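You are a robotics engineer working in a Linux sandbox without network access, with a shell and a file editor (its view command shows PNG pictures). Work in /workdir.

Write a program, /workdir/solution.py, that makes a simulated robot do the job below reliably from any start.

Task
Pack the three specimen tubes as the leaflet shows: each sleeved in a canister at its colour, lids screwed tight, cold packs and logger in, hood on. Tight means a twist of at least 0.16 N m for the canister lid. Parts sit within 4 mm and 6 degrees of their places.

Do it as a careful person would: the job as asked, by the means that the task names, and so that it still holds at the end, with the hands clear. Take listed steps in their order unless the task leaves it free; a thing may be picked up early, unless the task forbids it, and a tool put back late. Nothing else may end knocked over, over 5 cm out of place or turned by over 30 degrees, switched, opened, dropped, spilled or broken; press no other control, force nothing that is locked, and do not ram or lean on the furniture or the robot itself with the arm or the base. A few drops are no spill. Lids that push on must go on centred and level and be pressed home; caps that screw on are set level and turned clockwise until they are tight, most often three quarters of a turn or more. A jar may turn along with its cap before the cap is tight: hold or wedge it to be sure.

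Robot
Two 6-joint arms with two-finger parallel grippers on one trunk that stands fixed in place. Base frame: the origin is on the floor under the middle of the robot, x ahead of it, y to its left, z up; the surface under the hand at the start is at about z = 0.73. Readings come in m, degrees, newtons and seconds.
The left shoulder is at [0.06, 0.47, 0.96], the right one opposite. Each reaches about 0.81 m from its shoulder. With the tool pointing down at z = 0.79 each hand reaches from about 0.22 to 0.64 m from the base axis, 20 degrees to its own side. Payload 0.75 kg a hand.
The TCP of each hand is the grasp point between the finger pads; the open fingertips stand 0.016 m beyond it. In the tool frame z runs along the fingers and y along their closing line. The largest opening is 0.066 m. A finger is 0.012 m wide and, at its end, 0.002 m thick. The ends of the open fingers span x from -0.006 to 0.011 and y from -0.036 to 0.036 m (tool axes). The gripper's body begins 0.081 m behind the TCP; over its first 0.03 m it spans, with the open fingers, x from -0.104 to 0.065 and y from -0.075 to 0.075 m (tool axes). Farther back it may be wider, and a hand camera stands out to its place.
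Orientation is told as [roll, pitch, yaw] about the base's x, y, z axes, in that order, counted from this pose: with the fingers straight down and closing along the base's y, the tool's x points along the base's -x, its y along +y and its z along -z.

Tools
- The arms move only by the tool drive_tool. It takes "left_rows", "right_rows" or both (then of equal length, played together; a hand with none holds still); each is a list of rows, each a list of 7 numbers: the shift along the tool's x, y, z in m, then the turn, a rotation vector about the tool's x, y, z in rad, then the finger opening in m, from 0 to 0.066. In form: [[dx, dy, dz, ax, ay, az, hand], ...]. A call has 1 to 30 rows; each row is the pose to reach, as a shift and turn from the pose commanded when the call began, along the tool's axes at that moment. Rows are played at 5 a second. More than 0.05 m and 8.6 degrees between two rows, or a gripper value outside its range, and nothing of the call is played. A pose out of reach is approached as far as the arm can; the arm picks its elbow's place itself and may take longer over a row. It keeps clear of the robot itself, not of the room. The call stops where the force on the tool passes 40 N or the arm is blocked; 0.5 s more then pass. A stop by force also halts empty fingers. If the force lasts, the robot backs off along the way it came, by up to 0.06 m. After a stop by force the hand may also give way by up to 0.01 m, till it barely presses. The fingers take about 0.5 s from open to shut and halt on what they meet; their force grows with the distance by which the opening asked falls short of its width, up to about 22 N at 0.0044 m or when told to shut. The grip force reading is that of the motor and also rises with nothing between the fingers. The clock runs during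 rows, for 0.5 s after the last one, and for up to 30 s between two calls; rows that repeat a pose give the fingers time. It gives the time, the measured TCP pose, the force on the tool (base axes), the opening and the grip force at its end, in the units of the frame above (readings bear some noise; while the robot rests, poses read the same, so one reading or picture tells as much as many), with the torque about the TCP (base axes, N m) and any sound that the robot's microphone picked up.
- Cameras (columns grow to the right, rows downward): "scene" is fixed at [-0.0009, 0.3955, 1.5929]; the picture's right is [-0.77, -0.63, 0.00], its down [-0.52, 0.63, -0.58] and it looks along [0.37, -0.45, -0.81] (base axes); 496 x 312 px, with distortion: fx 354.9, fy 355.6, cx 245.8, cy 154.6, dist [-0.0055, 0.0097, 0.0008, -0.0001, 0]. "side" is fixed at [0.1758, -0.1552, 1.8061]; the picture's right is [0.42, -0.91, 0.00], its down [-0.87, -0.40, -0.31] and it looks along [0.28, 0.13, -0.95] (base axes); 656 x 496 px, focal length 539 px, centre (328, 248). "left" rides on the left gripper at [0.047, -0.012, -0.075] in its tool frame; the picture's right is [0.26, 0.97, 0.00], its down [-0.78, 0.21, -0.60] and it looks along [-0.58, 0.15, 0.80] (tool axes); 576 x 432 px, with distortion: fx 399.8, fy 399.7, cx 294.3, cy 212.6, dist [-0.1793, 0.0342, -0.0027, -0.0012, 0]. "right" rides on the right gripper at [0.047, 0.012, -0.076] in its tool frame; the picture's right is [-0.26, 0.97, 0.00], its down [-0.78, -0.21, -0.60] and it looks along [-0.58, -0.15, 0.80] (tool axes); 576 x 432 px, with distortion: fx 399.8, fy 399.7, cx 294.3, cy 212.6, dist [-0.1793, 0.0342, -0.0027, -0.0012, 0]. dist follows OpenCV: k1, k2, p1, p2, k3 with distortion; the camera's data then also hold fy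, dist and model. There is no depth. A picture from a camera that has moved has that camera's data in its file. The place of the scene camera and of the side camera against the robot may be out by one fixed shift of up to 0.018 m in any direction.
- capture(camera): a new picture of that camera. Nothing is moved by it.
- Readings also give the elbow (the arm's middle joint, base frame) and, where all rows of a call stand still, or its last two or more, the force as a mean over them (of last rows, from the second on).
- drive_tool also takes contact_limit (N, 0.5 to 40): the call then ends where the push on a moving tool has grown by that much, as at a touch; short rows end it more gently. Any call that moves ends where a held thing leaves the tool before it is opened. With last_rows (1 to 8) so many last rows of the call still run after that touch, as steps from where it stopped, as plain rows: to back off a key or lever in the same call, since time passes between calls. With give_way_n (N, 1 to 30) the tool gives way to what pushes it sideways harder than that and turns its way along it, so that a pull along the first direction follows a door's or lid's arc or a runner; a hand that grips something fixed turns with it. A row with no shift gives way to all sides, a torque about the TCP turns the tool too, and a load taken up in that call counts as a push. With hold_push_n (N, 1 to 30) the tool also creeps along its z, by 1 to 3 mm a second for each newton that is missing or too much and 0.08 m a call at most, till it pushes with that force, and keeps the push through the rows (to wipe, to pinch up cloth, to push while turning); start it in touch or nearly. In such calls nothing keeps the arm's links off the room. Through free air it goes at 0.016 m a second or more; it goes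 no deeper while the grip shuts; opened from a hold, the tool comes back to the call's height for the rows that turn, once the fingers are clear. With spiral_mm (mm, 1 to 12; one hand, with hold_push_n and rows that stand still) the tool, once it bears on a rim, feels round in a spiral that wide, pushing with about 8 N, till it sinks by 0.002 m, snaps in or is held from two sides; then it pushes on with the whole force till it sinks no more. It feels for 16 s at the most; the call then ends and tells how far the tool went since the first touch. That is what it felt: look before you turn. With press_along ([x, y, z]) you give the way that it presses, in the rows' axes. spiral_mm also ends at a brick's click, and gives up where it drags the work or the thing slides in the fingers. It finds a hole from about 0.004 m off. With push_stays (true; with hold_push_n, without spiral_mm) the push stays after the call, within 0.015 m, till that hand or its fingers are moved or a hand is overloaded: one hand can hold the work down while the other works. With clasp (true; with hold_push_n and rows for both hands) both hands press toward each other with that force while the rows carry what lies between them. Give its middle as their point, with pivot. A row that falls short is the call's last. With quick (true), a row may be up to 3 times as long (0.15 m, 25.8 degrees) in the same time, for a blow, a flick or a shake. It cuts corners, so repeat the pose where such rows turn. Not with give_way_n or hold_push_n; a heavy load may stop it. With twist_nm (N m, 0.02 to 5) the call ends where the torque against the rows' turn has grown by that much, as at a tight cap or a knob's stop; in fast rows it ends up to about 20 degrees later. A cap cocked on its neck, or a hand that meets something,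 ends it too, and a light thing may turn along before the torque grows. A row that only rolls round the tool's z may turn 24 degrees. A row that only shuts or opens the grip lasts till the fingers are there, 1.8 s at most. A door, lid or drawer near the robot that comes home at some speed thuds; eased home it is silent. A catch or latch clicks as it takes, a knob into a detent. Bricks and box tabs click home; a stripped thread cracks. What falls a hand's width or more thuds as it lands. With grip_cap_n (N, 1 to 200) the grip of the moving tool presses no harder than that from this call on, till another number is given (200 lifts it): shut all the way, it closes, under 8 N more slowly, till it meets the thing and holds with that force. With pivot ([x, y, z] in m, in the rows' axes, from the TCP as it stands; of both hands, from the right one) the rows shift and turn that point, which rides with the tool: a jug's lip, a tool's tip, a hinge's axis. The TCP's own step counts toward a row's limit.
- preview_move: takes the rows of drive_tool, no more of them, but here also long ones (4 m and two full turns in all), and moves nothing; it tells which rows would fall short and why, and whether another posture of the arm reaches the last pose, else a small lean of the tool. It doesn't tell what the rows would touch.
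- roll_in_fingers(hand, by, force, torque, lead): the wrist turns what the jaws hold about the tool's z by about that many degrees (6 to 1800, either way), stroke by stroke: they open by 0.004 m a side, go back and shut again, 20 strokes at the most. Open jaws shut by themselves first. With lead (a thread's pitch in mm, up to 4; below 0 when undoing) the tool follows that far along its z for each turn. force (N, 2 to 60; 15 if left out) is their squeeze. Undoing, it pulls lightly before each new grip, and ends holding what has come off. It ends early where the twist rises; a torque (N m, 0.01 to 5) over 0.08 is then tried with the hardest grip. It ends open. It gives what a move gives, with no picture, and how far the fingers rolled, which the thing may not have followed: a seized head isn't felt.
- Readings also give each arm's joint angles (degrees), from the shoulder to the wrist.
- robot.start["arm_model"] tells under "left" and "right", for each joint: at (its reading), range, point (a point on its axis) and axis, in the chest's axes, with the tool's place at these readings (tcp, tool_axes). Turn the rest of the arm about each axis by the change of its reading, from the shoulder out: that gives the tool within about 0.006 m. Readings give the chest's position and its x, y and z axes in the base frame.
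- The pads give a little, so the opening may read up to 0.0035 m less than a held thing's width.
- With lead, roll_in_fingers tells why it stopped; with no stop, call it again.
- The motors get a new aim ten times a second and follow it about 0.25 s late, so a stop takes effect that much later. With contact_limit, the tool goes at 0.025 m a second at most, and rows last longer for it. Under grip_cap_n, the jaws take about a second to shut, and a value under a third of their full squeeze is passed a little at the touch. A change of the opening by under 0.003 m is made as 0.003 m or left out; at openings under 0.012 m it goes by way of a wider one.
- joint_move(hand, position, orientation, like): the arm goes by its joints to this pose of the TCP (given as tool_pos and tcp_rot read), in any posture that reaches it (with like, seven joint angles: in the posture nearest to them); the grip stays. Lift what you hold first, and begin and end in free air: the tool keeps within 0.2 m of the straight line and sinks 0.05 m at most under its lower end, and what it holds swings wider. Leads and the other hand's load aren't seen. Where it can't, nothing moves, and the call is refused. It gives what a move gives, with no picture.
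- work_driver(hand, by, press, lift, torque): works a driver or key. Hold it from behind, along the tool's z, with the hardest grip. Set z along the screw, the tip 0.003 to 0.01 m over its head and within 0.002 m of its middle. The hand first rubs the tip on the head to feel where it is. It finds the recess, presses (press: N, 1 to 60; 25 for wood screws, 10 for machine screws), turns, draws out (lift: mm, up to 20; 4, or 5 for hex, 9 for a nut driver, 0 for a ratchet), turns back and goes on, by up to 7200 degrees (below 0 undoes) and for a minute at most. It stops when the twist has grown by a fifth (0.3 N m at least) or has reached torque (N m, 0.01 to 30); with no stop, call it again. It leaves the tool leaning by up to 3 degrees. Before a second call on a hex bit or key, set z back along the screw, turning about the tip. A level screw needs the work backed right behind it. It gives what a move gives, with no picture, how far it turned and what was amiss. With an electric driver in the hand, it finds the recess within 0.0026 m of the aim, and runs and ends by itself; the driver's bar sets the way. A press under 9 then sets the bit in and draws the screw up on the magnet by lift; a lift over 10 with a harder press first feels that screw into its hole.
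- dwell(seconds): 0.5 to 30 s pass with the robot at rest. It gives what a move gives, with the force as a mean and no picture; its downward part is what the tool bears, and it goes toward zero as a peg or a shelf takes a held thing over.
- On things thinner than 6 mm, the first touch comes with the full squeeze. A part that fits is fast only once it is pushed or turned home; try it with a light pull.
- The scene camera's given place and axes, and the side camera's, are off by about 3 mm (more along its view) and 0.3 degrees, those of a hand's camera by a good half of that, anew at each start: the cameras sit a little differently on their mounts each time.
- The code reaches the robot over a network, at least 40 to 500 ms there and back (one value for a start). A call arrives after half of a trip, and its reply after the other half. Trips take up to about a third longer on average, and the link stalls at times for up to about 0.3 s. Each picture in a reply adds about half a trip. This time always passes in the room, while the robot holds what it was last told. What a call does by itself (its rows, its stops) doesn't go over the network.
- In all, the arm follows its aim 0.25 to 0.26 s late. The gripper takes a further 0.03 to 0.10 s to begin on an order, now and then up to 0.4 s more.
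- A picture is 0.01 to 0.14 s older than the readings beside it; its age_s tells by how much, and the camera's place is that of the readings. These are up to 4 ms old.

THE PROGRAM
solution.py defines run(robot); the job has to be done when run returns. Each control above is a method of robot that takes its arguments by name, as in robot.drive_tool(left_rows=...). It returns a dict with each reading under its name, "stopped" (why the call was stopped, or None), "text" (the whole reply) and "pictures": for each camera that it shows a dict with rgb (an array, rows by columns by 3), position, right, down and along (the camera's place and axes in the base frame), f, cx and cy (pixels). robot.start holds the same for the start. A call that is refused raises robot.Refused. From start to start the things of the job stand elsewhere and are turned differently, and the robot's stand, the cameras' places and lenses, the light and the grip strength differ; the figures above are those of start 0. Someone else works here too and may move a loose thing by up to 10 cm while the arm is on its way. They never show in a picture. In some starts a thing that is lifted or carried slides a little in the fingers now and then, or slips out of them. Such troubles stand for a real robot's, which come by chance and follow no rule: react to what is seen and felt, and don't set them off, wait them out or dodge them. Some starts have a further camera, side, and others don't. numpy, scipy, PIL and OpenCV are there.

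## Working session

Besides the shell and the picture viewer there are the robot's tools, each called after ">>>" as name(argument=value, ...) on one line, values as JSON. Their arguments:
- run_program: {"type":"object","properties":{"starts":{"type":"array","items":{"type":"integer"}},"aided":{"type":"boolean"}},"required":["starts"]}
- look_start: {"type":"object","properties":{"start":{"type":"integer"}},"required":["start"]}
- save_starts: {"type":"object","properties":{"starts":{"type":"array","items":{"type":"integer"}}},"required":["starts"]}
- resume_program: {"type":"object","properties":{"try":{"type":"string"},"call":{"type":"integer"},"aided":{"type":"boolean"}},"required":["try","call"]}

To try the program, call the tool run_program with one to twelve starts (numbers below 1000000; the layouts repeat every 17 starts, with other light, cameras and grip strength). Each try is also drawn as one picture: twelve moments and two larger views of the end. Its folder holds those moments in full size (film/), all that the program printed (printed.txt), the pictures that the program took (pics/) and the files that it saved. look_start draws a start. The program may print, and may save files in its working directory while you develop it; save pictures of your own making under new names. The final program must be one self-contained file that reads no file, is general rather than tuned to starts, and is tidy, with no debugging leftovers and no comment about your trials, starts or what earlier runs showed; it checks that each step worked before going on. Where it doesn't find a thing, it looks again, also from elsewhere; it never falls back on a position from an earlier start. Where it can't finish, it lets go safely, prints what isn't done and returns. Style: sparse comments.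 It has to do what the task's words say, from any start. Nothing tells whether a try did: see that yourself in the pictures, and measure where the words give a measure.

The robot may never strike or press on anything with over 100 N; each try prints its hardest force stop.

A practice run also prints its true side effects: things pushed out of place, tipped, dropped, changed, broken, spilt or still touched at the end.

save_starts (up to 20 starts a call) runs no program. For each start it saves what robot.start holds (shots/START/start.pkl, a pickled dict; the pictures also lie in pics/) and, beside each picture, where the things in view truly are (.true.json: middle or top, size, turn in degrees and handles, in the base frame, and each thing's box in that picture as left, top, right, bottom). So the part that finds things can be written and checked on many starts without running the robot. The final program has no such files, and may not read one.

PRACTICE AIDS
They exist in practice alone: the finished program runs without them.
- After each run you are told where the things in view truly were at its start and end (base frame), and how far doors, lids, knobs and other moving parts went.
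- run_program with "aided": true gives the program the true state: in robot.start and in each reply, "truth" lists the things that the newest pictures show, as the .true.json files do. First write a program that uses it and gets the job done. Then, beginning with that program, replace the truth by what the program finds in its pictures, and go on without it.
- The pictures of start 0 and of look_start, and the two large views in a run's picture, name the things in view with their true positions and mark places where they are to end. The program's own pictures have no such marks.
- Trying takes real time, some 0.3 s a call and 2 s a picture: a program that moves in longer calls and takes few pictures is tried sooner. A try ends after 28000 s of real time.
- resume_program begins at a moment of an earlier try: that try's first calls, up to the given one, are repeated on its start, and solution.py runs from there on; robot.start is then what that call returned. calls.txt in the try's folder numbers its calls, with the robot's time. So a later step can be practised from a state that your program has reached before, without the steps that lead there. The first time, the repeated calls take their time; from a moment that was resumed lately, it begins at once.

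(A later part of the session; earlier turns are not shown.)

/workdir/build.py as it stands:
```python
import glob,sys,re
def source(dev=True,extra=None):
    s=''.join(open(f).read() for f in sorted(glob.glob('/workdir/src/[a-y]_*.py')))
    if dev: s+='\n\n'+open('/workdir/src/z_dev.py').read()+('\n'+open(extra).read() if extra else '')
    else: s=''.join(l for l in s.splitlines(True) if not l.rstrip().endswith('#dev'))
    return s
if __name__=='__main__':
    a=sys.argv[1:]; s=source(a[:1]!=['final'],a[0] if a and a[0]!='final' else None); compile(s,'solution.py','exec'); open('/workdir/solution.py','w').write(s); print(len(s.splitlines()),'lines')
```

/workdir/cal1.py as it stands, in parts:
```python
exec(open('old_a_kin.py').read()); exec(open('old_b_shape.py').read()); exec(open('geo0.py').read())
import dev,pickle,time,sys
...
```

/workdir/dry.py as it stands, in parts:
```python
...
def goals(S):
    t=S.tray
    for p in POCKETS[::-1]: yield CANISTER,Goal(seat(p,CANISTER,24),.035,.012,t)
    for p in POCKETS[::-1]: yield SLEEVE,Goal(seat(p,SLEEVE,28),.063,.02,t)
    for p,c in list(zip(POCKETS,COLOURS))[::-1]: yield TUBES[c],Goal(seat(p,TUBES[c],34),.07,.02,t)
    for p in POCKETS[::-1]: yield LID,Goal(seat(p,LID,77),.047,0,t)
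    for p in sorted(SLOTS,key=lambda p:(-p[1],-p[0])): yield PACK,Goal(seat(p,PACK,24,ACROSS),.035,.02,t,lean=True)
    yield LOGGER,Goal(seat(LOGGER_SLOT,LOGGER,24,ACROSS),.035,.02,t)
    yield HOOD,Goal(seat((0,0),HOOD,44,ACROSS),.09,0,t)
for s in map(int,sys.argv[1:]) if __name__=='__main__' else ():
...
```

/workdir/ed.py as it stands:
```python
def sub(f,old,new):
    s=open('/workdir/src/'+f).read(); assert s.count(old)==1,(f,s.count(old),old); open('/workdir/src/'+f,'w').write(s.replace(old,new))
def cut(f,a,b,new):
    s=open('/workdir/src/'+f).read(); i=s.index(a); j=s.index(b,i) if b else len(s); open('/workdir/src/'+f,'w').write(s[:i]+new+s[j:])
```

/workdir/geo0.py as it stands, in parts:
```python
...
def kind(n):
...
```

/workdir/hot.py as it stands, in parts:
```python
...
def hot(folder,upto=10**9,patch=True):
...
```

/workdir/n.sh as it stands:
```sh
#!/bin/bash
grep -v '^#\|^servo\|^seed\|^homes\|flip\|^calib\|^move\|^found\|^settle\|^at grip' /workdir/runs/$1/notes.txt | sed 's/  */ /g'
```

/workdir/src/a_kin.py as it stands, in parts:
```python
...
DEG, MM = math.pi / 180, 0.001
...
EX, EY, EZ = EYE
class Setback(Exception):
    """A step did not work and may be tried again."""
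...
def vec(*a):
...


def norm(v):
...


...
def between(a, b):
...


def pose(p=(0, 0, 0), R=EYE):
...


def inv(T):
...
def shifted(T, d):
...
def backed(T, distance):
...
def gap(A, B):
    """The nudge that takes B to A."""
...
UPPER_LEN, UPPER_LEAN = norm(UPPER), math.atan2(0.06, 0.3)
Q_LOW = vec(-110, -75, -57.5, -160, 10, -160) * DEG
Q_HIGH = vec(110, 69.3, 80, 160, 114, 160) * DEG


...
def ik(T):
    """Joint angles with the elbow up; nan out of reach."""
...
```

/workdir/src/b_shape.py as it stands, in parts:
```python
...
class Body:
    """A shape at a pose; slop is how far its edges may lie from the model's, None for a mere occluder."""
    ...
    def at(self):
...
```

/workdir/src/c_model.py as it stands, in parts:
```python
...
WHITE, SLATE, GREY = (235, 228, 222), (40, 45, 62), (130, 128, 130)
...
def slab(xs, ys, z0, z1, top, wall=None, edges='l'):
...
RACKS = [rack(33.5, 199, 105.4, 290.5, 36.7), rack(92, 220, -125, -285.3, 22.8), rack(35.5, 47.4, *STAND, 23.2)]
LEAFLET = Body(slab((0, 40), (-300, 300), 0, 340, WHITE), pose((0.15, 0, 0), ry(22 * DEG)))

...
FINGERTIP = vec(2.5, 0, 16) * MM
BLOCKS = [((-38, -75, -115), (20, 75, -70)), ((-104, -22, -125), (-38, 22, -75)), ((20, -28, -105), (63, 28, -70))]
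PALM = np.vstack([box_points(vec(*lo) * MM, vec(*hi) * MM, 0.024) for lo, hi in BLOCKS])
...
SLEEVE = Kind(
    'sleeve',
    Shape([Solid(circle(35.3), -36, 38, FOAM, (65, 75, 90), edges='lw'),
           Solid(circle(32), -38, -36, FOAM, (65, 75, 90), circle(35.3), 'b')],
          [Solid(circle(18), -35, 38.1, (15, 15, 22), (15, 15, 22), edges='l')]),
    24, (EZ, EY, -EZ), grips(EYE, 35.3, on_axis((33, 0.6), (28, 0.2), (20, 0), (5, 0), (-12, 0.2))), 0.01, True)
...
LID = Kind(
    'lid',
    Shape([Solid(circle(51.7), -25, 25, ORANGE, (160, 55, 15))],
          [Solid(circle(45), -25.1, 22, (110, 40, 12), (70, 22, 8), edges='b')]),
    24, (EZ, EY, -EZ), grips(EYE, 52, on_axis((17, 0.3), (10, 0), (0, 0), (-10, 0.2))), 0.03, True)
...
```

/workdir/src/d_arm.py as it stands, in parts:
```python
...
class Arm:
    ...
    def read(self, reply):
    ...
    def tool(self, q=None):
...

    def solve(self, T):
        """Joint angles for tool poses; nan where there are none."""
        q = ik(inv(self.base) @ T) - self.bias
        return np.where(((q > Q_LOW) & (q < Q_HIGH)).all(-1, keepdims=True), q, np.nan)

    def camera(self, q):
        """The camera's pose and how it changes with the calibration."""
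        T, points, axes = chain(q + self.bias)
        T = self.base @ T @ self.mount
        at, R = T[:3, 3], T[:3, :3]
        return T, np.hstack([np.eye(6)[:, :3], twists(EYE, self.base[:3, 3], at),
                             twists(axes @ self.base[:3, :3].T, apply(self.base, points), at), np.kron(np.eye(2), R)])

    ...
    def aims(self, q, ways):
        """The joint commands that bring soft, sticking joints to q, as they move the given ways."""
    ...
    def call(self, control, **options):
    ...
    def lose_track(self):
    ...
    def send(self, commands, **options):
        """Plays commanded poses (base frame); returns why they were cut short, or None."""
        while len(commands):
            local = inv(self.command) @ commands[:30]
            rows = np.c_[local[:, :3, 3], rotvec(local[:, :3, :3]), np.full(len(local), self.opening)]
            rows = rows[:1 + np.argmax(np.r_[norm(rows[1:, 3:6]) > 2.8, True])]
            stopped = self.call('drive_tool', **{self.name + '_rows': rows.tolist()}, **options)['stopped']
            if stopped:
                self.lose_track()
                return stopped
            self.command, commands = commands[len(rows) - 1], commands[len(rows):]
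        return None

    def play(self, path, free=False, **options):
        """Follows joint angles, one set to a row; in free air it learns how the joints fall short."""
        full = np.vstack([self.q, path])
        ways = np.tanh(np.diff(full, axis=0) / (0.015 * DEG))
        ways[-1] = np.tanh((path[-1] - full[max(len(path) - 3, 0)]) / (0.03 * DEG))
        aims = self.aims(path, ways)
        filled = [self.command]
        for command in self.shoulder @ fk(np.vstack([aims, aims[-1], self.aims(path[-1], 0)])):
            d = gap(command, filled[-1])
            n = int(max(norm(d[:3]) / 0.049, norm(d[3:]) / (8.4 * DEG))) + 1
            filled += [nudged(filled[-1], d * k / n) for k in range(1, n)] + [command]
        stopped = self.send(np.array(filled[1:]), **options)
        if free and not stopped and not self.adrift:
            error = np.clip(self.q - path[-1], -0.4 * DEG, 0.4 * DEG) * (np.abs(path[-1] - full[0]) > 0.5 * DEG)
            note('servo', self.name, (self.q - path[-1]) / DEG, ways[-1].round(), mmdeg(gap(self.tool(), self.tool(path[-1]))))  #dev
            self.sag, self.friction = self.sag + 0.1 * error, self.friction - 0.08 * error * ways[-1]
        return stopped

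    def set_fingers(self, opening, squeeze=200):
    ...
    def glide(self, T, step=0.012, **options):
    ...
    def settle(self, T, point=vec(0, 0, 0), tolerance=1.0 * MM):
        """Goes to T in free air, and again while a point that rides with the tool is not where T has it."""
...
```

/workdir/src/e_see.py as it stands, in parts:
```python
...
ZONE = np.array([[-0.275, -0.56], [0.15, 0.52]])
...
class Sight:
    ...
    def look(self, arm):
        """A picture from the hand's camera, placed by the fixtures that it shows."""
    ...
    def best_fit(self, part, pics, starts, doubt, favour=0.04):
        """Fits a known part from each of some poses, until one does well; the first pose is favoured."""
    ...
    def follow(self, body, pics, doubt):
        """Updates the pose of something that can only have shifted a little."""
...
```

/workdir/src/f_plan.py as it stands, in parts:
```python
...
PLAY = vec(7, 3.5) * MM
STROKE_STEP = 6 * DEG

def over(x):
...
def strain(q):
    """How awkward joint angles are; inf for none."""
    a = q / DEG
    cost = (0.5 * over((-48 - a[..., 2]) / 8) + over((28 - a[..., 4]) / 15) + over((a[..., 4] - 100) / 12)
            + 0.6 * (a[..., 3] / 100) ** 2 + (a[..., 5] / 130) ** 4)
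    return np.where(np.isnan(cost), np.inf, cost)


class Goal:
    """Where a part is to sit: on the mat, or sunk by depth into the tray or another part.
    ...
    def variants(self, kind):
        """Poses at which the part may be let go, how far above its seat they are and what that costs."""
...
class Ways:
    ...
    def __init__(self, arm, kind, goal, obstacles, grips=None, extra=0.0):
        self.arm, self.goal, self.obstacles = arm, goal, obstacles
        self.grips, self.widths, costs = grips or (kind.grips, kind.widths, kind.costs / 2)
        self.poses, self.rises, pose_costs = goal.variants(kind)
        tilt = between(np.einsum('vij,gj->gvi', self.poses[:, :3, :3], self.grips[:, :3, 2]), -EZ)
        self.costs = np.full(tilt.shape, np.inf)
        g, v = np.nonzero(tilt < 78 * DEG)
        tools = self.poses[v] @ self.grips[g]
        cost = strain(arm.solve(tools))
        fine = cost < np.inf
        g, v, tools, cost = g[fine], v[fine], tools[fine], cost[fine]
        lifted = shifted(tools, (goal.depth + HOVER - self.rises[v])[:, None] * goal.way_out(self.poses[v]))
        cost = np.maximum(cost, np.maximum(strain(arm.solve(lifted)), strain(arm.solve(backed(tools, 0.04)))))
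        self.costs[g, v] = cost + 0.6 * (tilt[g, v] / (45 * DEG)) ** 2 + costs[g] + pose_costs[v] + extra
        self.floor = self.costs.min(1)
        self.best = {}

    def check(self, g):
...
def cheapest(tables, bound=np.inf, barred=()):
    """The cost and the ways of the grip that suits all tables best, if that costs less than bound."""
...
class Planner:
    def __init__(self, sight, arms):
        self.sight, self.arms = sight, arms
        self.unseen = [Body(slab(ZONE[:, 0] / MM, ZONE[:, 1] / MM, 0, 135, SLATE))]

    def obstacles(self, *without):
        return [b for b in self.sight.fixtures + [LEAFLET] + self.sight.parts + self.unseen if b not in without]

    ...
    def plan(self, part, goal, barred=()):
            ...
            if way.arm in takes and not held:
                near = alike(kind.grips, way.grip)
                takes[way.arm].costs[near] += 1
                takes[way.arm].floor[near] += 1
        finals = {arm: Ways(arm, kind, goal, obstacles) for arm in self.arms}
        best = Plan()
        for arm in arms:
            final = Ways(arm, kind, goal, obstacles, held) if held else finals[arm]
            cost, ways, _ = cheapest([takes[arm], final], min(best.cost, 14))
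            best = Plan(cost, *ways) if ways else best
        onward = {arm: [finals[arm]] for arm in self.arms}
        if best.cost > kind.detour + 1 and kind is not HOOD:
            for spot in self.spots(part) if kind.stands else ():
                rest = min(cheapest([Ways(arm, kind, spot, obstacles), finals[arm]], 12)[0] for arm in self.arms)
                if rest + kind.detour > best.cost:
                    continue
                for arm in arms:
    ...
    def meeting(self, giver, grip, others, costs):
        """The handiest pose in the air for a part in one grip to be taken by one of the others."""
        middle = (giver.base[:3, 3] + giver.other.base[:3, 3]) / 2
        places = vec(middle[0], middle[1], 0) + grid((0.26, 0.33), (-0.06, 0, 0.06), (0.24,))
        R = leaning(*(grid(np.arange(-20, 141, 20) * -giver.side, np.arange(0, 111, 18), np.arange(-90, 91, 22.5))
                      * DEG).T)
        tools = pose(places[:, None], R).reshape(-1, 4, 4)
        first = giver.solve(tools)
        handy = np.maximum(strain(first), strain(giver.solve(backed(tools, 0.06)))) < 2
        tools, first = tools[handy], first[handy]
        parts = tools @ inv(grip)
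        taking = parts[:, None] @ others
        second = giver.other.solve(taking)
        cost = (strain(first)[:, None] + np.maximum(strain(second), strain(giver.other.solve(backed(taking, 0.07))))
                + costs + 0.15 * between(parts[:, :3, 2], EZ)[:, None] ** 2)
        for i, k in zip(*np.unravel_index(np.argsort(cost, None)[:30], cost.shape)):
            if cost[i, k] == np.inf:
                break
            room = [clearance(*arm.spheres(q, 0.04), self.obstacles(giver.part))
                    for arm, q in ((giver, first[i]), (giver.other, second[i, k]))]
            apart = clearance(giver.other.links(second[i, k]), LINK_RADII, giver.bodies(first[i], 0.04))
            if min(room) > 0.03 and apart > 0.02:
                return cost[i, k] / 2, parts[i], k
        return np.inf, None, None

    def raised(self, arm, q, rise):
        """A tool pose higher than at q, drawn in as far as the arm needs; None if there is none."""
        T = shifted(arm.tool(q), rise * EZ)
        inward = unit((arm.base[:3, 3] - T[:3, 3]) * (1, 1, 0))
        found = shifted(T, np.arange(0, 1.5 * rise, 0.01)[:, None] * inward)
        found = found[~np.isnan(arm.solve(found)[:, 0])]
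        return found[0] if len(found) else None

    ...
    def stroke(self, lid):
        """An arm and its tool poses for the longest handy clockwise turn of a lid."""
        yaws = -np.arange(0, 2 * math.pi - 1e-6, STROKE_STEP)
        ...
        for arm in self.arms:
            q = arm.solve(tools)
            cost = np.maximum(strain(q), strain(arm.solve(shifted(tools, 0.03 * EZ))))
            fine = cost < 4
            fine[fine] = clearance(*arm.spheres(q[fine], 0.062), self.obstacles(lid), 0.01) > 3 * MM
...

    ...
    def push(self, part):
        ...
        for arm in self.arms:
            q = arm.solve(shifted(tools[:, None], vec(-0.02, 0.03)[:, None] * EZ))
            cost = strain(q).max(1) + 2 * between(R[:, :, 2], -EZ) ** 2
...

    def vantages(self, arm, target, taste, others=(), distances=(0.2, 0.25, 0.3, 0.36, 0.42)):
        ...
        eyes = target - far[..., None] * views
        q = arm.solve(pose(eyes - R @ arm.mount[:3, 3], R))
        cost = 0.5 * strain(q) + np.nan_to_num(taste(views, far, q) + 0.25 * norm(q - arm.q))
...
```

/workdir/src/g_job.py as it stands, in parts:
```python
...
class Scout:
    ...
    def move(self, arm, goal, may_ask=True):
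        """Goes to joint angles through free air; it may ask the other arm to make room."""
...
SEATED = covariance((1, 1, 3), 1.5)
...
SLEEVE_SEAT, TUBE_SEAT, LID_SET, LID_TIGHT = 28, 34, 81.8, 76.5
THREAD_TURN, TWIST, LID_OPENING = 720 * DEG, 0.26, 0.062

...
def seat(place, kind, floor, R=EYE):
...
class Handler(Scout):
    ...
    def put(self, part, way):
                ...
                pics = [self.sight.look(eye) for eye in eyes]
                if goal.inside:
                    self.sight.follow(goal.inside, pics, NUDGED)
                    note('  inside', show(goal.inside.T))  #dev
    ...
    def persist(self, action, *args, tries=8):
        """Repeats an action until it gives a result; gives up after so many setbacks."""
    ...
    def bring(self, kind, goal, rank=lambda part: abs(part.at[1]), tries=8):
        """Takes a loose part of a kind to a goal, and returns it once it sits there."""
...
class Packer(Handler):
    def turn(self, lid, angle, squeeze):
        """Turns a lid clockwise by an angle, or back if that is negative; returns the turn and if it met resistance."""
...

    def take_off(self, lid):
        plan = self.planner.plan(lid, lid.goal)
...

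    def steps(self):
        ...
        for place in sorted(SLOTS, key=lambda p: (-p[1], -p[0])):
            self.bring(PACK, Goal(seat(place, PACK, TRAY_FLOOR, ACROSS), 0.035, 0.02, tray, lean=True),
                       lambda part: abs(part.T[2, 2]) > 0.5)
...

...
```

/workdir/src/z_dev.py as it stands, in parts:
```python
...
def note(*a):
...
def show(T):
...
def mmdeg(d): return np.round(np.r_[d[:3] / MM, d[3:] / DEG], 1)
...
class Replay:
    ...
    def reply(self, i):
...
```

```bash
cd /workdir && cut -c1-260 runs/008_start0/notes.txt | sed 's/would fall short//; s/the arm would meet the robot.s body/BODY/g'; cat a.txt b.txt
```

```text
down -0.1 0.15 left hand : row 3 (row 3: BODY; short by 0.103 m and 0.0 degrees; no clear posture reaches the last pose from here)
down 0 0.15 left hand : row 3 (row 3: BODY; short by 0.102 m and 0.0 degrees; no clear posture reaches the last pose from here)
down 0.08 0.15 left hand : row 3 (row 3: BODY; short by 0.102 m and 0.0 degrees; no clear posture reaches the last pose from here)
down 0.12 0.15 left hand : row 3 (row 3: BODY; short by 0.101 m and 0.0 degrees; no clear posture reaches the last pose from here)
down 0.16 0.15 left hand : row 3 (row 3: BODY; short by 0.1 m and 0.0 degrees; no clear posture reaches the last pose from here)
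down 0.2 0.15 left hand : row 3 (row 3: BODY; short by 0.099 m and 0.0 degrees; no clear posture reaches the last pose from here)
down 0.24 0.15 left hand : row 3 (row 3: BODY; short by 0.011 m and 0.0 degrees; no clear posture reaches the last pose from here; it does with the tool turned by [0.0, 15.0, 0.0] degrees about the base axes)
down -0.1 0.0 left hand : row 3 (row 3: BODY; short by 0.103 m and 0.0 degrees; no clear posture reaches the last pose from here)
down 0 0.0 left hand : row 3 (row 3: BODY; short by 0.102 m and 0.0 degrees; no clear posture reaches the last pose from here)
down 0.08 0.0 left hand : row 3 (row 3: BODY; short by 0.1 m and 0.0 degrees; no clear posture reaches the last pose from here)
down 0.12 0.0 left hand : row 3 (row 3: BODY; short by 0.101 m and 0.0 degrees; no clear posture reaches the last pose from here)
down 0.16 0.0 left hand : row 3 (row 3: BODY; short by 0.101 m and 0.0 degrees; no clear posture reaches the last pose from here)
down 0.2 0.0 left hand : row 3 (row 3: BODY; short by 0.101 m and 0.0 degrees; no clear posture reaches the last pose from here)
down 0.24 0.0 left hand : row 3 (row 3: BODY; short by 0.011 m and 0.0 degrees; no clear posture reaches the last pose from here; it does with the tool turned by [0.0, 15.0, 0.0] degrees about the base axes)
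lean 0.28 0 left hand : row 3 (row 3: BODY; short by 0.083 m and 0.0 degrees; no clear posture reaches the last pose from here; it does with the tool turned by [-7.0, 23.0, -19.0] degrees about the base axes)
lean 0.28 90 left hand : row 3 (row 3: BODY; short by 0.108 m and 0.0 degrees; no clear posture reaches the last pose from here)
lean 0.3 0 left hand : row 3 (row 3: BODY; short by 0.048 m and 0.0 degrees; no clear posture reaches the last pose from here; it does with the tool turned by [-3.0, 11.0, -9.0] degrees about the base axes)
lean 0.3 90 left hand : row 3 (row 3: BODY; short by 0.048 m and 0.0 degrees; no clear posture reaches the last pose from here; it does with the tool turned by [3.0, 15.0, 0.0] degrees about the base axes)
lean 0.32 0 left hand : row 3 (row 3: BODY; short by 0.043 m and 0.0 degrees; no clear posture reaches the last pose from here; it does with the tool turned by [-3.0, 11.0, -9.0] degrees about the base axes)
lean 0.32 90 left hand : row 3 (row 3: BODY; short by 0.044 m and 0.0 degrees; no clear posture reaches the last pose from here; it does with the tool turned by [3.0, 15.0, 0.0] degrees about the base axes)
lean 0.34 0 left hand : row 3 (row 3: BODY; short by 0.026 m and 0.0 degrees; no clear posture reaches the last pose from here; it does with the tool turned by [-3.0, 11.0, -9.0] degrees about the base axes)
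lean 0.34 90 left hand : row 3 (row 3: BODY; short by 0.026 m and 0.0 degrees; no clear posture reaches the last pose from here; it does with the tool turned by [3.0, 15.0, 0.0] degrees about the base axes)
12 0.15 False 6 g 10.6 turn 4.9 [-0.03, 0.08, 0.0] [-0.18, 0.09, -0.13] [-0.  0.  0.] stopped in row 3 (right hand): the torque grew by the amount asked; the commanded pose is now the me
   back [-0.04, 0.07, -0.04] [0.4554, -0.0725, 0.846]
12 0.26 False 6 g 10.6 turn 13.8 [0.02, 0.02, 0.0] [-0.02, 0.09, 0.0] [-0.  0.  0.] stopped in row 4 (right hand): the torque grew by the amount asked; the commanded pose is now the me
   back [-0.02, 0.1, 0.02] [0.4551, -0.0707, 0.8465]
200 0.26 False 6 g 21.5 turn 5.0 [-0.03, 0.1, 0.03] [0.01, -0.02, -0.08] [-0.  0.  0.] stopped in row 3 (right hand): the torque grew by the amount asked; the commanded pose is now the me
   back [-0.03, -0.04, -0.01] [0.454, -0.0705, 0.8466]
200 0.26 True 6 g 21.6 turn 27.8 [0.09, 0.0, -0.03] [0.11, -0.18, 0.31] [-0.    0.01  0.  ] 
   back [-0.15, 0.07, 0.01] [0.455, -0.0701, 0.8473]
200 0.4 False 3 g 22.1 turn 8.3 [0.0, 0.06, -0.01] [-0.05, 0.11, 0.01] [-0.  0.  0.] stopped in row 5 (right hand): the torque grew by the amount asked; the commanded pose is now the me
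   back [-0.04, 0.08, 0.01] [0.4548, -0.0686, 0.8472]
12 0.1 False 6 g 10.6 turn 4.3 [0.0, 0.06, 0.0] [-0.14, 0.16, -0.16] [-0.  0.  0.] stopped in row 3 (right hand): the torque grew by the amount asked; the commanded pose is now the me
   back [0.11, -0.04, -0.01] [0.453, -0.068, 0.8474]
12 5 False 6 g 10.7 turn 28.4 [0.1, -0.06, -0.02] [0.18, -0.22, 0.23] [-0.  0.  0.] 
   back [0.13, -0.06, -0.03] [0.4539, -0.0675, 0.8484]
8 5 False 6 g 6.6 turn 28.4 [-0.1, 0.13, -0.03] [0.07, -0.12, 0.29] [0. 0. 0.] 
   back [-0.03, 0.11, -0.01] [0.4538, -0.0675, 0.8482]
200 0.15 False 3 g 22.1 turn 3.2 [0.0, 0.05, -0.03] [-0.06, 0.12, 0.0] [-0.  0.  0.] stopped in row 4 (right hand): the torque grew by the amount asked; the commanded pose is now the me
   back [-0.07, 0.12, 0.0] [0.4536, -0.0669, 0.8466]
-6 -74.8 [0.14, -0.04, -0.37] 
-6 -80.4 [0.09, -0.01, -0.35] 
-6 -87.0 [0.09, 0.04, -0.27] 
-6 -93.5 [-0.21, 0.32, -0.23] 
3 -91.8 [-0.16, 0.21, -0.03] 
3 -89.8 [0.11, -0.02, 0.12] 
3 -87.2 [0.1, -0.08, 0.21] 
3 -84.2 [0.14, -0.1, 0.19] 
3 -81.5 [0.15, -0.06, 0.23] 
3 -78.8 [0.11, -0.09, 0.26] 
3 -75.8 [0.08, -0.01, 0.32] 
3 -73.2 [0.05, 0.01, 0.32] 
3 -70.2 [-0.1, 0.2, 0.35] 
3 -67.2 [-0.07, 0.17, 0.34] 
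3 -65.1 [-0.35, 0.24, 0.41] 
3 -62.6 [-0.25, 0.11, 0.58] 
Traceback (most recent call last):
  File "/workdir/t.py", line 5, in <module>
    notes=open(f'runs/{f}/notes.txt').read().split('\n'); k=next(i for i,l in enumerate(notes) if l.startswith(('seed','homes')))
                                                            ~~~~^^^^^^^^^^^^^^^^^^^^^^^^^^^^^^^^^^^^^^^^^^^^^^^^^^^^^^^^^^^^^^^^^
StopIteration
Traceback (most recent call last):
  File "/workdir/t.py", line 5, in <module>
    notes=open(f'runs/{f}/notes.txt').read().split('\n'); k=next(i for i,l in enumerate(notes) if l.startswith(('seed','homes')))
                                                            ~~~~^^^^^^^^^^^^^^^^^^^^^^^^^^^^^^^^^^^^^^^^^^^^^^^^^^^^^^^^^^^^^^^^^
StopIteration
```

```bash
cd /workdir && export OMP_NUM_THREADS=1
sed -i "s/k=next(i for i,l in enumerate(notes) if l.startswith(('seed','homes')))/k=next((i for i,l in enumerate(notes) if l.startswith(('seed','homes'))),len(notes))/" t.py; grep -c . runs/004_start1/notes.txt; head -5 runs/004_start1/notes.txt | cut -c1-100
R="004_start1 004_start14 004_start15 004_start3 004_start5 004_start6 004_start8 006_start2 006_start9 007_start0 007_start10 007_start13 007_start4 007_start7"
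(python t.py $R > a.txt 2>&1; P="FIRM=lambda s:.2+0*s" python t.py $R > b.txt 2>&1) &
grep -n -B6 -A2 'lose green' runs/007_start13/notes.txt | head -12; ./n.sh 007_start13 | grep -A12 'STEP tubes' | cut -c1-150;  ./n.sh 007_start0 | sed '/STEP lids/,$d' | grep -v ' inside\|^plan' | cut -c1-130 | grep -B2 'SETBACK' | head -50
```

```text
204
move left 1 [-11.31 -29.33  23.81   0.    95.52 -11.31]
#1 drive_tool 
move right 1 [ 37.41  34.46 -25.82   9.78  83.78  50.37]
#2 drive_tool 
#3 capture right
603-#235 drive_tool 
604-#236 drive_tool 
605-servo left [ 0.06  0.    0.32 -0.18 -0.3   0.17] [ 0.  1.  1. -1. -1. -1.] [-0.   0.4 -2.1  0.   0.4 -0.2]
606-#237 drive_tool 
607-#238 drive_tool 
608-#239 drive_tool 
609:lose green tube (20.3 239.9 52.9 | yaw 59.6 tilt 1.3)
610-SETBACK no green tube can be brought
611-move left 35 [-21.13  45.03 -37.78 -24.88  96.38 -13.68]
--
638-#253 drive_tool 
639-#254 drive_tool 
STEP tubes in the sleeves
plan green tube 4.5 goal
pick green tube left 0.73 64 [ 0. 1.5 1.3 -0.1 -0.3 -0. ] (105.1 371.8 57.3 | yaw -90.1 tilt 0.3) tilt 56
grasp green tube 17.3
measure green tube 1 0.67 80 [ 0.6 1.4 0.5 -1.2 -0.6 -0.1] (104.2 373.2 100.9 | yaw -90.3 tilt 1.4)
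lose green tube (20.3 239.9 52.9 | yaw 59.6 tilt 1.3)
SETBACK no green tube can be brought
below green tube [np.float64(0.56)]
plan green tube 4.6 goal
pick green tube left 0.7 75 [ 1.4 1.5 1.5 -0.1 -0.2 0.2] (22.2 244.6 53.1 | yaw 59.7 tilt 0.8) tilt 57
grasp green tube 17.0
measure green tube 1 0.48 93 [ 1.5 2. 0.1 -0.4 -0.5 -0.1] (22.3 246.4 72.6 | yaw 59.5 tilt 0.9)
lose green tube (19.7 240.5 52.8 | yaw -120.7 tilt 0.9)
pick canister left 0.0 0 [0. 0. 0. 0. 0. 0.] (-50.6 289.7 41.0 | yaw 0.1 tilt 0.1) tilt 35
lose canister (-50.6 289.7 41.0 | yaw 0.1 tilt 0.1)
SETBACK the canister is no longer where it was
--
pick canister left 0.0 0 [0. 0. 0. 0. 0. 0.] (-50.5 369.7 41.0 | yaw 90.4 tilt 0.1) tilt 0
lose canister (-50.5 369.7 41.0 | yaw 90.4 tilt 0.1)
SETBACK the canister is no longer where it was
--
search ['canister'] [-0.17 0.25 0.07 0.49]
search ['canister'] [-0.28 -0.02 0.15 0.52]
SETBACK stopped in row 5 (left hand): the force on the tool passed its limit at 43 N (the readings are from after the stop); the c
--
grasp canister 7.0
lose canister (-49.2 289.3 40.6 | yaw 0.0 tilt 0.3)
SETBACK missed the canister
--
grasp canister 8.8
lose canister (-50.1 369.8 41.5 | yaw 89.7 tilt 0.7)
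SETBACK missed the canister
--
left again sleeve 0.2 273 [ 0.3 0. -0.2 -0.4 0.9 0. ]
lose sleeve (-2.4 78.8 62.9 | yaw -30.1 tilt 0.6)
SETBACK the sleeve is not where it was left
--
grasp sleeve 0.0
lose sleeve (10.1 374.4 46.2 | yaw -1.4 tilt 0.3)
SETBACK missed the sleeve
--
put green tube left 2 (-1.1 -78.0 82.0 | yaw 150.0 tilt 0.0) rise 4 tilt 49
measure green tube 2 0.52 169 [ 1.2 -3.1 -1. -3.1 -0.9 0.2] (0.8 -80.6 163.7 | yaw 150.1 tilt 3.5)
SETBACK out of the left arm's reach
lose green tube (20.1 200.5 50.6 | yaw -119.8 tilt 3.4)
SETBACK no green tube can be brought
--
put red tube left 2 (-0.7 79.4 86.0 | yaw -105.0 tilt 0.0) rise 8 tilt 13
measure red tube 2 0.54 164 [-0.1 -0.3 0.2 -0.3 -1.2 0. ] (0.6 78.8 161.9 | yaw -104.8 tilt 1.5)
SETBACK out of the left arm's reach
lose red tube (-59.1 299.0 53.7 | yaw -105.1 tilt 1.8)
SETBACK no red tube can be brought
```

```bash
cd /workdir && export OMP_NUM_THREADS=1 && grep -n -A3 'measure green tube 1 0.67' runs/007_start13/notes.txt | head -4;  grep -n -B3 'measure green tube 1 0.67' runs/007_start13/notes.txt | head -4; cat > t3.py <<'E'
from hot import *
import pickle,numpy as np
M,J,r=hot('runs/007_start13',234,False)
print([ (a.name,a.part and a.part.kind.name) for a in J.arms])
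globals().update({k:v for k,v in M.__dict__.items() if not k.startswith('__')})
a=J.left; part=a.part; sl=[p for p in J.sight.parts if p.kind is SLEEVE and abs(p.at[1]+.078)<.01][0]
goal=Goal(seat(sl.at[:2]/MM,part.kind,TUBE_SEAT),.07,.02,sl)
poses=goal.variants(part.kind)[0]; tools=poses@inv(a.hold)
q=ik(inv(a.base)@tools)-a.bias; q2=ik(inv(a.base)@shifted(tools,.084*EZ))-a.bias
print(np.c_[q,q2][~np.isnan(q[:,0])]/DEG); print(a.hold, a.bias/DEG)
E
python t3.py
```

```text
600:measure green tube 1 0.67 80 [ 0.6  1.4  0.5 -1.2 -0.6 -0.1] (104.2 373.2 100.9 | yaw -90.3 tilt 1.4)
601-move left 59 [ -50.5    63.36  -48.86   53.71   96.88 -114.16]
602-#234 drive_tool 
603-#235 drive_tool 
597-grasp green tube 17.3
598-#232 drive_tool 
599-#233 capture left
600:measure green tube 1 0.67 80 [ 0.6  1.4  0.5 -1.2 -0.6 -0.1] (104.2 373.2 100.9 | yaw -90.3 tilt 1.4)
ended 234 Done('end')
[('left', 'green tube'), ('right', None)]
[[-66.58    nan    nan    nan    nan    nan -66.59    nan    nan    nan    nan    nan]
 [-67.61    nan    nan    nan    nan    nan -67.62    nan    nan    nan    nan    nan]
 [-67.68    nan    nan    nan    nan    nan -67.69    nan    nan    nan    nan    nan]
 [-66.92    nan    nan    nan    nan    nan -66.93    nan    nan    nan    nan    nan]
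 [-65.51    nan    nan    nan    nan    nan -65.52    nan    nan    nan    nan    nan]
 [-63.59    nan    nan    nan    nan    nan -63.6     nan    nan    nan    nan    nan]
 [-61.31    nan    nan    nan    nan    nan -61.32    nan    nan    nan    nan    nan]
 [-58.78    nan    nan    nan    nan    nan -58.79    nan    nan    nan    nan    nan]
 [-56.11    nan    nan    nan    nan    nan -56.11    nan    nan    nan    nan    nan]
 [-53.39    nan    nan    nan    nan    nan -53.4     nan    nan    nan    nan    nan]
 [-50.73    nan    nan    nan    nan    nan -50.74    nan    nan    nan    nan    nan]
 [-48.24    nan    nan    nan    nan    nan -48.24    nan    nan    nan    nan    nan]
 [-46.      nan    nan    nan    nan    nan -46.01    nan    nan    nan    nan    nan]
 [-44.16    nan    nan    nan    nan    nan -44.17    nan    nan    nan    nan    nan]
 [-42.85    nan    nan    nan    nan    nan -42.86    nan    nan    nan    nan    nan]
 [-42.22    nan    nan    nan    nan    nan -42.23    nan    nan    nan    nan    nan]
 [-42.43    nan    nan    nan    nan    nan -42.44    nan    nan    nan    nan    nan]
 [-43.64    nan    nan    nan    nan    nan -43.65    nan    nan    nan    nan    nan]
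 [-45.92    nan    nan    nan    nan    nan -45.93    nan    nan    nan    nan    nan]
 [-49.2   76.72 -75.68 -31.39  41.97  39.71 -49.21    nan    nan    nan    nan    nan]
 [-53.2   66.21 -54.47 -13.84  24.18  16.54 -53.21  61.95 -62.13  -9.23  35.8   11.2 ]
 [-57.44  66.78 -55.6   22.73  25.74 -27.77 -57.45  62.8  -63.79  16.74  37.34 -20.73]
 [-61.35    nan    nan    nan    nan    nan -61.36    nan    nan    nan    nan    nan]
 [-64.48    nan    nan    nan    nan    nan -64.49    nan    nan    nan    nan    nan]]
[[-0.58 -0.02 -0.82  0.03]
 [-0.    1.   -0.02  0.  ]
 [ 0.82 -0.01 -0.58  0.03]
 [ 0.    0.    0.    1.  ]] [ 0.5  -0.38 -0.05 -1.65  0.74  1.  ]
```

```bash
cd /workdir && export OMP_NUM_THREADS=1 && python - <<'E'
from ed import *
sub('a_kin.py',"""Q_LOW = vec(-110, -75, -57.5, -160, 10, -160) * DEG
Q_HIGH = vec(110, 69.3, 80, 160, 114, 160) * DEG
""","""Q_LOW = vec(-110, -75, -67, -165, 6, -165) * DEG
Q_HIGH = vec(110, 69.3, 80, 165, 118, 165) * DEG
Q_RESERVE = vec(0, 2, 11, 8, 6, 8) * DEG
""")
sub('d_arm.py','''    def solve(self, T):
        """Joint angles for tool poses; nan where there are none."""
        q = ik(inv(self.base) @ T) - self.bias
        return np.where(((q > Q_LOW) & (q < Q_HIGH)).all(-1, keepdims=True), q, np.nan)
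''','''    def solve(self, T, reserve=0.0):
        """Joint angles for tool poses; nan where there are none."""
        q = ik(inv(self.base) @ T) - self.bias
        return np.where(((q > Q_LOW + reserve) & (q < Q_HIGH - reserve)).all(-1, keepdims=True), q, np.nan)

    def easy(self, T):
        """As solve, but leaves the joints some way to go for corrections."""
        return self.solve(T, Q_RESERVE)
''')
sub('d_arm.py','''            stopped = self.call('drive_tool', **{self.name + '_rows': rows.tolist()}, **options)['stopped']
            if stopped:
''','''            reply = self.call('drive_tool', **{self.name + '_rows': rows.tolist()}, **options)
            stopped = reply['stopped'] or next((line for line in reply['text'].split('\\n') if 'short by' in line), None)
            if stopped:
''')
cut('d_arm.py','    def play(self','        aims = self.aims(path','''    def play(self, path, free=False, slight=0.015 * DEG, **options):
        """Follows joint angles, one set to a row; in free air it learns how the joints fall short.

        A joint's friction is made up for where it moves by more than slight in a row.
        """
        full = np.vstack([self.q, path])
        ways = np.tanh(np.diff(full, axis=0) / slight)
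        ways[-1] = np.tanh((path[-1] - full[max(len(path) - 3, 0)]) / (2 * slight))
''')
sub('d_arm.py','''        if free and not stopped and not self.adrift:
''','''        if free and not stopped and norm(gap(self.tool(), self.tool(path[-1])) * (1, 1, 1, 0.2, 0.2, 0.2)) > 0.02:
            self.lose_track()
            return f'the {self.name} hand is off its course'
        if free and not stopped and not self.adrift:
''')
sub('c_model.py',"BLOCKS = [((-38, -75, -115), (20, 75, -70)), ((-104, -22, -125), (-38, 22, -75)), ((20, -28, -105), (63, 28, -70))]",
"BLOCKS = [((-38, -75, -115), (20, 75, -73)), ((-104, -22, -125), (-38, 22, -77)), ((20, -28, -105), (62, 28, -75))]")
sub('c_model.py',"LEAFLET = Body(","PLATFORM = slab((-400, 185), (-700, 700), 600, 843, SLATE)\nLEAFLET = Body(")
sub('f_plan.py',"""        self.unseen = [Body(slab(ZONE[:, 0] / MM, ZONE[:, 1] / MM, 0, 135, SLATE))]
""","""        self.room = sight.fixtures + [LEAFLET, Body(PLATFORM, arms[0].given_base @ inv(arms[0].shoulder))]
        self.unseen = [Body(slab(ZONE[:, 0] / MM, ZONE[:, 1] / MM, 0, 135, SLATE))]
""")
sub('f_plan.py',"self.sight.fixtures + [LEAFLET] + self.sight.parts + self.unseen","self.room + self.sight.parts + self.unseen")
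sub('f_plan.py',"""        cost = strain(arm.solve(tools))
        fine = cost < np.inf
""","""        solve = arm.solve if grips else arm.easy
        cost = strain(solve(tools))
        fine = cost < np.inf
""")
sub('f_plan.py',"strain(arm.solve(lifted)), strain(arm.solve(backed(tools, 0.04)))))","strain(solve(lifted)), strain(solve(backed(tools, 0.04)))))")
sub('f_plan.py',"first = giver.solve(tools)","first = giver.easy(tools)")
sub('f_plan.py',"second = giver.other.solve(taking)","second = giver.other.easy(taking)")
sub('f_plan.py',"found = found[~np.isnan(arm.solve(found)[:, 0])]","found = found[~np.isnan(arm.easy(found)[:, 0])]")
sub('f_plan.py',"""            q = arm.solve(tools)
            cost = np.maximum(strain(q), strain(arm.solve(shifted(tools, 0.03 * EZ))))
            fine = cost < 4""","""            q = arm.easy(tools)
            cost = np.maximum(strain(q), strain(arm.easy(shifted(tools, STROKE_LIFT * EZ))))
            fine = cost < 4""")
sub('f_plan.py',"STROKE_STEP = 6 * DEG","STROKE_STEP, STROKE_LIFT = 6 * DEG, 0.035")
sub('f_plan.py',"""        q = arm.solve(tools)
        cost = np.maximum(strain(q), strain(arm.solve(shifted(tools, 0.03 * EZ))))""","""        q = arm.easy(tools)
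        cost = np.maximum(strain(q), strain(arm.easy(shifted(tools, 0.03 * EZ))))""")
sub('f_plan.py',"q = arm.solve(shifted(tools[:, None], vec(-0.02","q = arm.easy(shifted(tools[:, None], vec(-0.02")
sub('f_plan.py',"q = arm.solve(pose(eyes - R","q = arm.easy(pose(eyes - R")
sub('g_job.py',"                if goal.inside:\n                    self.sight.follow","                if goal.inside in self.sight.parts:\n                    self.sight.follow")
sub('g_job.py',"ACROSS), 0.035, 0.02, tray, lean=True)","ACROSS), 0.035, 0.024, tray, lean=True)")
cut('g_job.py','    def turn(self','    def take_off','''    def twist(self, arm, path, limit):
        """Plays a stroke in short calls; returns why it ended early, or None."""
        for rows in np.array_split(path, len(path) // 8 + 1):
            stopped = arm.play(rows, slight=0.5 * DEG, twist_nm=limit)
            if stopped or abs(arm.moment[2]) > limit + 0.1:
                return stopped or 'the torque is high'
        return None

    def turn(self, lid, angle):
        """Turns a lid clockwise by an angle, or back if that is negative; returns the turn and if it met resistance."""
        arm, tools = self.planner.stroke(lid)
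        tools = tools[:int(abs(angle) / STROKE_STEP) + 2][::1 if angle > 0 else -1]
        arm.opening = LID_OPENING
        self.move(arm, arm.solve(shifted(tools[0], STROKE_LIFT * EZ)))
        planned = lid.at
        self.sight.follow(lid, [self.sight.look(arm)], SEATED)
        tools = shifted(tools, (lid.at - planned) * (1, 1, 0))
        forth, back = arm.solve(shifted(tools[1:], -0.004 * np.sign(angle) * EZ)), arm.solve(tools[-2::-1])
        if np.isnan(forth + back).any():
            raise Setback('the lid is out of reach')
        check(arm.settle(tools[0]))
        done, stopped = 0.0, None
        while not stopped and done < abs(angle):
            if done:
                check(arm.play(back))
            arm.set_fingers(0)
            start = arm.tool()
            gripped = abs(arm.width - 0.051) < 0.005
            stopped = self.twist(arm, forth, TWIST if angle > 0 else 2 * TWIST) if gripped else 'missed the lid'
            done += max(abs(gap(arm.tool(), start)[5]), DEG)
            note('stroke', arm.name, 'tilt', round(between(start[:3, 2], -EZ) / DEG), round(done / DEG), round(arm.width / MM, 1), mmdeg(gap(arm.tool(), start))[:3], arm.moment, (stopped or '')[:60])  #dev
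            arm.set_fingers(LID_OPENING)
        check(arm.glide(shifted(arm.tool(), STROKE_LIFT * EZ)))
        self.sight.best_fit(lid, [self.sight.look(arm)], [shifted(lid.T, -k * MM * EZ) for k in (0, 3, 6)], SEATED, 0)
        note('lid', show(lid.T))  #dev
        if stopped and 'torque' not in stopped:
            raise Setback(stopped)
        return done, bool(stopped)

    def close(self, canister):
        """Sets a lid on a canister and screws it down until it withstands the twist from a fresh grip."""
        goal = Goal(seat(canister.at[:2] / MM, LID, LID_SET), 0.042, 0.0, canister, snug=0.009)
        for _ in range(3):
            lid, total, firm = self.bring(LID, goal), 0.0, False
            while total < 1.6 * THREAD_TURN:
                angle = 30 * DEG if firm else max(THREAD_TURN - total, 0) + 90 * DEG
                done, firm = self.persist(self.turn, lid, angle, tries=3)
                total += done
                if firm and done < 25 * DEG:
                    if total > 0.85 * THREAD_TURN or lid.at[2] - LID.half < (LID_TIGHT + 1.5) * MM:
                        return
                    break
            self.persist(self.turn, lid, -min(total, THREAD_TURN) - 60 * DEG, tries=3)
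            lid.placed = False
            self.persist(self.take_off, lid)
        raise Setback('the lid does not screw down')

''')
sub('g_job.py',"720 * DEG, 0.26, 0.062","720 * DEG, 0.25, 0.062")
E
sed -i 's/ACROSS),.035,.02,t,lean=True/ACROSS),.035,.024,t,lean=True/; s/seat((0,0),HOOD,44,ACROSS)/seat((0,0),HOOD,44,ACROSS)/' dry.py; python build.py; cat a.txt b.txt
```

```text
2385 lines
004_start1 11s ['canister'] ['yel0.6(m0.41)', 'log0.5y-3(m0.48)', 'lid3.1(m0.52)', 'can0.1(m0.48)', 'col0.6(m0.47)'] false [(0.36, 'log'), (0.32, 'log')]
004_start14 11s ['yellow tube', 'cold pack'] ['log0.2y-3(m0.68)'] false [(0.42, 'log'), (0.36, 'log')]
004_start15 10s ['sleeve', 'cold pack'] ['col2.8(m0.49)', 'log0.3y-2(m0.43)'] false [(0.53, 'sle'), (0.42, 'log')]
004_start3 10s ['cold pack'] ['yel0.4(m0.43)', 'log1.3y-6(m0.42)', 'lid(m0.40)', 'can3.1(m0.57)', 'sle4.1(m0.46)'] false [(0.45, 'log'), (0.33, 'log')]
004_start5 8s ['cold pack'] ['log0.5y-2(m0.42)'] false [(0.34, 'col'), (0.29, 'log')]
Traceback (most recent call last):
  File "/workdir/t.py", line 5, in <module>
    notes=open(f'runs/{f}/notes.txt').read().split('\n'); k=next(i for i,l in enumerate(notes) if l.startswith(('seed','homes')))
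                                                            ~~~~^^^^^^^^^^^^^^^^^^^^^^^^^^^^^^^^^^^^^^^^^^^^^^^^^^^^^^^^^^^^^^^^^
StopIteration
```

```bash
cd /workdir && export OMP_NUM_THREADS=1 && python dry.py 15 11 16 7; cat a.txt b.txt | cut -c1-220
```

```text
15 46s can [3.6]L0>L0(-160,25)R14>R14+3; can [4.9]L0>L0(-160,25)R35>R35+3; can [2.3]L27>L27+8; sle [4.3]L7>L7(-160,25)R14>R14+16 7s; sle [2.8]L35>L35+16; sle [1.9]L21>L21+16; gre [4.2]L56>L56+4 3s; yel [2.1]L42>L42+7; red [1.4]L27>L27+7; lid [2.7]L0>L0(-160,25)R14>R14; lid [2.0]L35>L35; lid [1.0]L21>L21; col [9.8]R14~L70>L56+14/3 6s; col [5.1]R35>R35+19 16s; col [10.4]R42>R42+12; col [4.4]R7>R7+19 4s; log [3.1]R21>R21+19; hoo [3.1]R54>R54
11 58s can [3.8]L0>L0(-160,70)R7>R7+3; can [3.9]L0>L0(-160,70)R21>R21+8; can [3.4]L42>L42+8; sle [4.1]L7>L7(-160,70)R7>R7+16 12s; sle [3.8]L49>L49+16 3s; sle [2.6]L35>L35+11; gre [6.2]L56~R85>R27+4 27s; yel [2.8]L49>L49+7; red [1.7]L35>L35+7; lid [0.8]R35>R35; lid [3.0]L49>L49; lid [2.0]L42>L42; col FAIL; col [4.4]R21>R21+24 4s; col [6.7]R35>R35+24; col [2.9]R7>R7+24 5s; log [2.4]R7>R7+16; hoo [2.1]R42>R42
16 66s can [3.6]L0>L0(-160,25)R14>R14+3; can [4.9]L0>L0(-160,25)R35>R35+3; can [2.3]L35>L35+8; sle [4.3]L7>L7(-160,25)R14>R14+16 8s; sle [2.7]L35>L35+16; sle [1.9]L21>L21+16; gre [4.2]L56>L56+4 3s; yel [2.1]L42>L42+7; red [1.4]L27>L27+7; lid [2.7]L0>L0(-160,25)R14>R14; lid [2.0]L35>L35; lid [0.7]L21>L21; col [9.3]R14~L70>L56+14/3 6s; col [6.3]R14~L71>L56 34s; col [7.9]R49>R49+24 3s; col [4.4]R7>R7+19 4s; log [3.1]R21>R21+19; hoo [3.1]R54>R54
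7 44s can [3.3]L42>L42+8; can [1.6]L21>L21; can [0.6]L0>L0+3; sle [2.5]L35>L35+11; sle [1.8]L21>L21+16; sle [1.5]L7>L7+4 6s; gre [1.8]L35>L35+7; yel [1.1]L21>L21+7; red [0.9]L7>L7+7; lid [1.9]L35>L35; lid [0.8]L21>L21; lid [0.2]L7>L7; col [5.9]L56>L56 11s; col [4.3]L56>L56 12s; col [6.8]R35>R35+24; col [3.4]R14>R14+19 3s; log [2.4]L7>L7+16; hoo [2.5]R48>R48
004_start1 11s ['canister'] ['yel0.6(m0.41)', 'log0.5y-3(m0.48)', 'lid3.1(m0.52)', 'can0.1(m0.48)', 'col0.6(m0.47)'] false [(0.36, 'log'), (0.32, 'log')]
004_start14 11s ['yellow tube', 'cold pack'] ['log0.2y-3(m0.68)'] false [(0.42, 'log'), (0.36, 'log')]
004_start15 10s ['sleeve', 'cold pack'] ['col2.8(m0.49)', 'log0.3y-2(m0.43)'] false [(0.53, 'sle'), (0.42, 'log')]
004_start3 10s ['cold pack'] ['yel0.4(m0.43)', 'log1.3y-6(m0.42)', 'lid(m0.40)', 'can3.1(m0.57)', 'sle4.1(m0.46)'] false [(0.45, 'log'), (0.33, 'log')]
004_start5 8s ['cold pack'] ['log0.5y-2(m0.42)'] false [(0.34, 'col'), (0.29, 'log')]
004_start6 7s ['cold pack'] ['yel0.4(m0.42)', 'log0.4y-2(m0.41)', 'lid3.5(m0.64)', 'lid(m0.42)'] false [(0.48, 'log'), (0.37, 'sle')]
004_start8 10s [] ['yel0.2(m0.47)', 'log0.2(m0.45)', 'sle2.1(m0.50)'] false [(0.37, 'log'), (0.36, 'can')]
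006_start2 24s ['canister'] [] false [(0.34, 'can'), (0.2, 'log')]
006_start9 16s [] ['col1.3(m0.48)', 'col0.2(m0.44)', 'hoo2.2(m0.48)', 'col0.5(m0.43)'] false [(0.35, 'can'), (0.33, 'log')]
007_start0 8s ['lid'] ['log0.4y-2(m0.57)', 'lid(m0.45)'] false [(0.34, 'lid'), (0.32, 'can')]
Traceback (most recent call last):
  File "/workdir/t.py", line 5, in <module>
    notes=open(f'runs/{f}/notes.txt').read().split('\n'); k=next(i for i,l in enumerate(notes) if l.startswith(('seed','homes')))
                                                            ~~~~^^^^^^^^^^^^^^^^^^^^^^^^^^^^^^^^^^^^^^^^^^^^^^^^^^^^^^^^^^^^^^^^^
StopIteration
```

```bash
cd /workdir && export OMP_NUM_THREADS=1 && python - <<'E'
from ed import *
import re
sub('a_kin.py',"Q_RESERVE = vec(0, 2, 11, 8, 6, 8) * DEG","Q_RESERVE = vec(8, 5, 14, 12, 8, 12) * DEG")
cut('d_arm.py','    def solve(self','    def camera','''    def solve(self, T):
        """Joint angles for tool poses; nan where there are none."""
        q = ik(inv(self.base) @ T) - self.bias
        return np.where(((q > Q_LOW) & (q < Q_HIGH)).all(-1, keepdims=True), q, np.nan)

''')
sub('f_plan.py',"        solve = arm.solve if grips else arm.easy\n        cost = strain(solve(tools))","        cost = strain(arm.solve(tools))")
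sub('f_plan.py',"strain(solve(lifted)), strain(solve(backed(tools, 0.04)))))","strain(arm.solve(lifted)), strain(arm.solve(backed(tools, 0.04)))))")
sub('f_plan.py',"found = found[~np.isnan(arm.easy(found)[:, 0])]","found = found[strain(arm.solve(found)) < max(strain(q), 3) + 1]")
s=open('src/f_plan.py').read().replace('.easy(','.solve('); open('src/f_plan.py','w').write(s)
sub('f_plan.py',"""            + 0.6 * (a[..., 3] / 100) ** 2 + (a[..., 5] / 130) ** 4)
""","""            + 0.6 * (a[..., 3] / 100) ** 2 + (a[..., 5] / 130) ** 4
            + 7 * over(1 - np.minimum(q - Q_LOW, Q_HIGH - q) / Q_RESERVE).sum(-1))
""")
sub('f_plan.py',"cost, ways, _ = cheapest([takes[arm], final], min(best.cost, 14))","cost, ways, _ = cheapest([takes[arm], final], min(best.cost, 24))")
E
grep -n "easy" src/*.py; python dry.py 11 15;  cat a.txt b.txt | cut -c1-220 | tail -n +11
```

```text
11 67s can [3.8]L0>L0(-160,70)R7>R7+3; can [3.9]L0>L0(-160,70)R21>R21+8; can [3.4]L42>L42+8; sle [4.1]L7>L7(-160,70)R7>R7+16 15s; sle [3.8]L49>L49+16 3s; sle [2.6]L35>L35+11; gre [6.2]L56~R85>R27+4 32s; yel [2.8]L49>L49+7; red [1.7]L35>L35+7; lid [1.1]R35>R35; lid [3.0]L49>L49; lid [2.0]L42>L42; col FAIL; col [4.4]R21>R21+24 3s; col [6.7]R35>R35+24; col [2.9]R7>R7+24 4s; log [2.4]R7>R7+16; hoo [2.1]R42>R42
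15 55s can [3.6]L0>L0(-160,25)R14>R14+3; can [4.9]L0>L0(-160,25)R35>R35+3; can [2.3]L27>L27+8; sle [4.3]L7>L7(-160,25)R14>R14+16 8s; sle [2.8]L35>L35+16; sle [1.9]L21>L21+16; gre [4.2]L56>L56+4 4s; yel [2.1]L42>L42+7; red [1.4]L27>L27+7; lid [2.7]L0>L0(-160,25)R14>R14; lid [2.1]L35>L35; lid [1.0]L21>L21; col [11.0]R14~L64>L49+15/4 8s; col [5.4]R35>R35+19 19s; col [9.8]R42>R42+12; col [4.4]R7>R7+19 5s; log [3.1]R21>R21+19; hoo [3.2]R54>R54
007_start10 12s [] ['log0.3(m0.49)', 'lid(m0.48)'] false [(0.32, 'log'), (0.31, 'log')]
007_start13 7s [] [] false [(0.4, 'sle'), (0.2, 'log')]
007_start4 13s ['sleeve', 'hood'] [] false [(0.35, 'sle'), (0.2, 'log')]
Traceback (most recent call last):
  File "/workdir/t.py", line 5, in <module>
    notes=open(f'runs/{f}/notes.txt').read().split('\n'); k=next(i for i,l in enumerate(notes) if l.startswith(('seed','homes')))
                                                            ~~~~^^^^^^^^^^^^^^^^^^^^^^^^^^^^^^^^^^^^^^^^^^^^^^^^^^^^^^^^^^^^^^^^^
StopIteration
```

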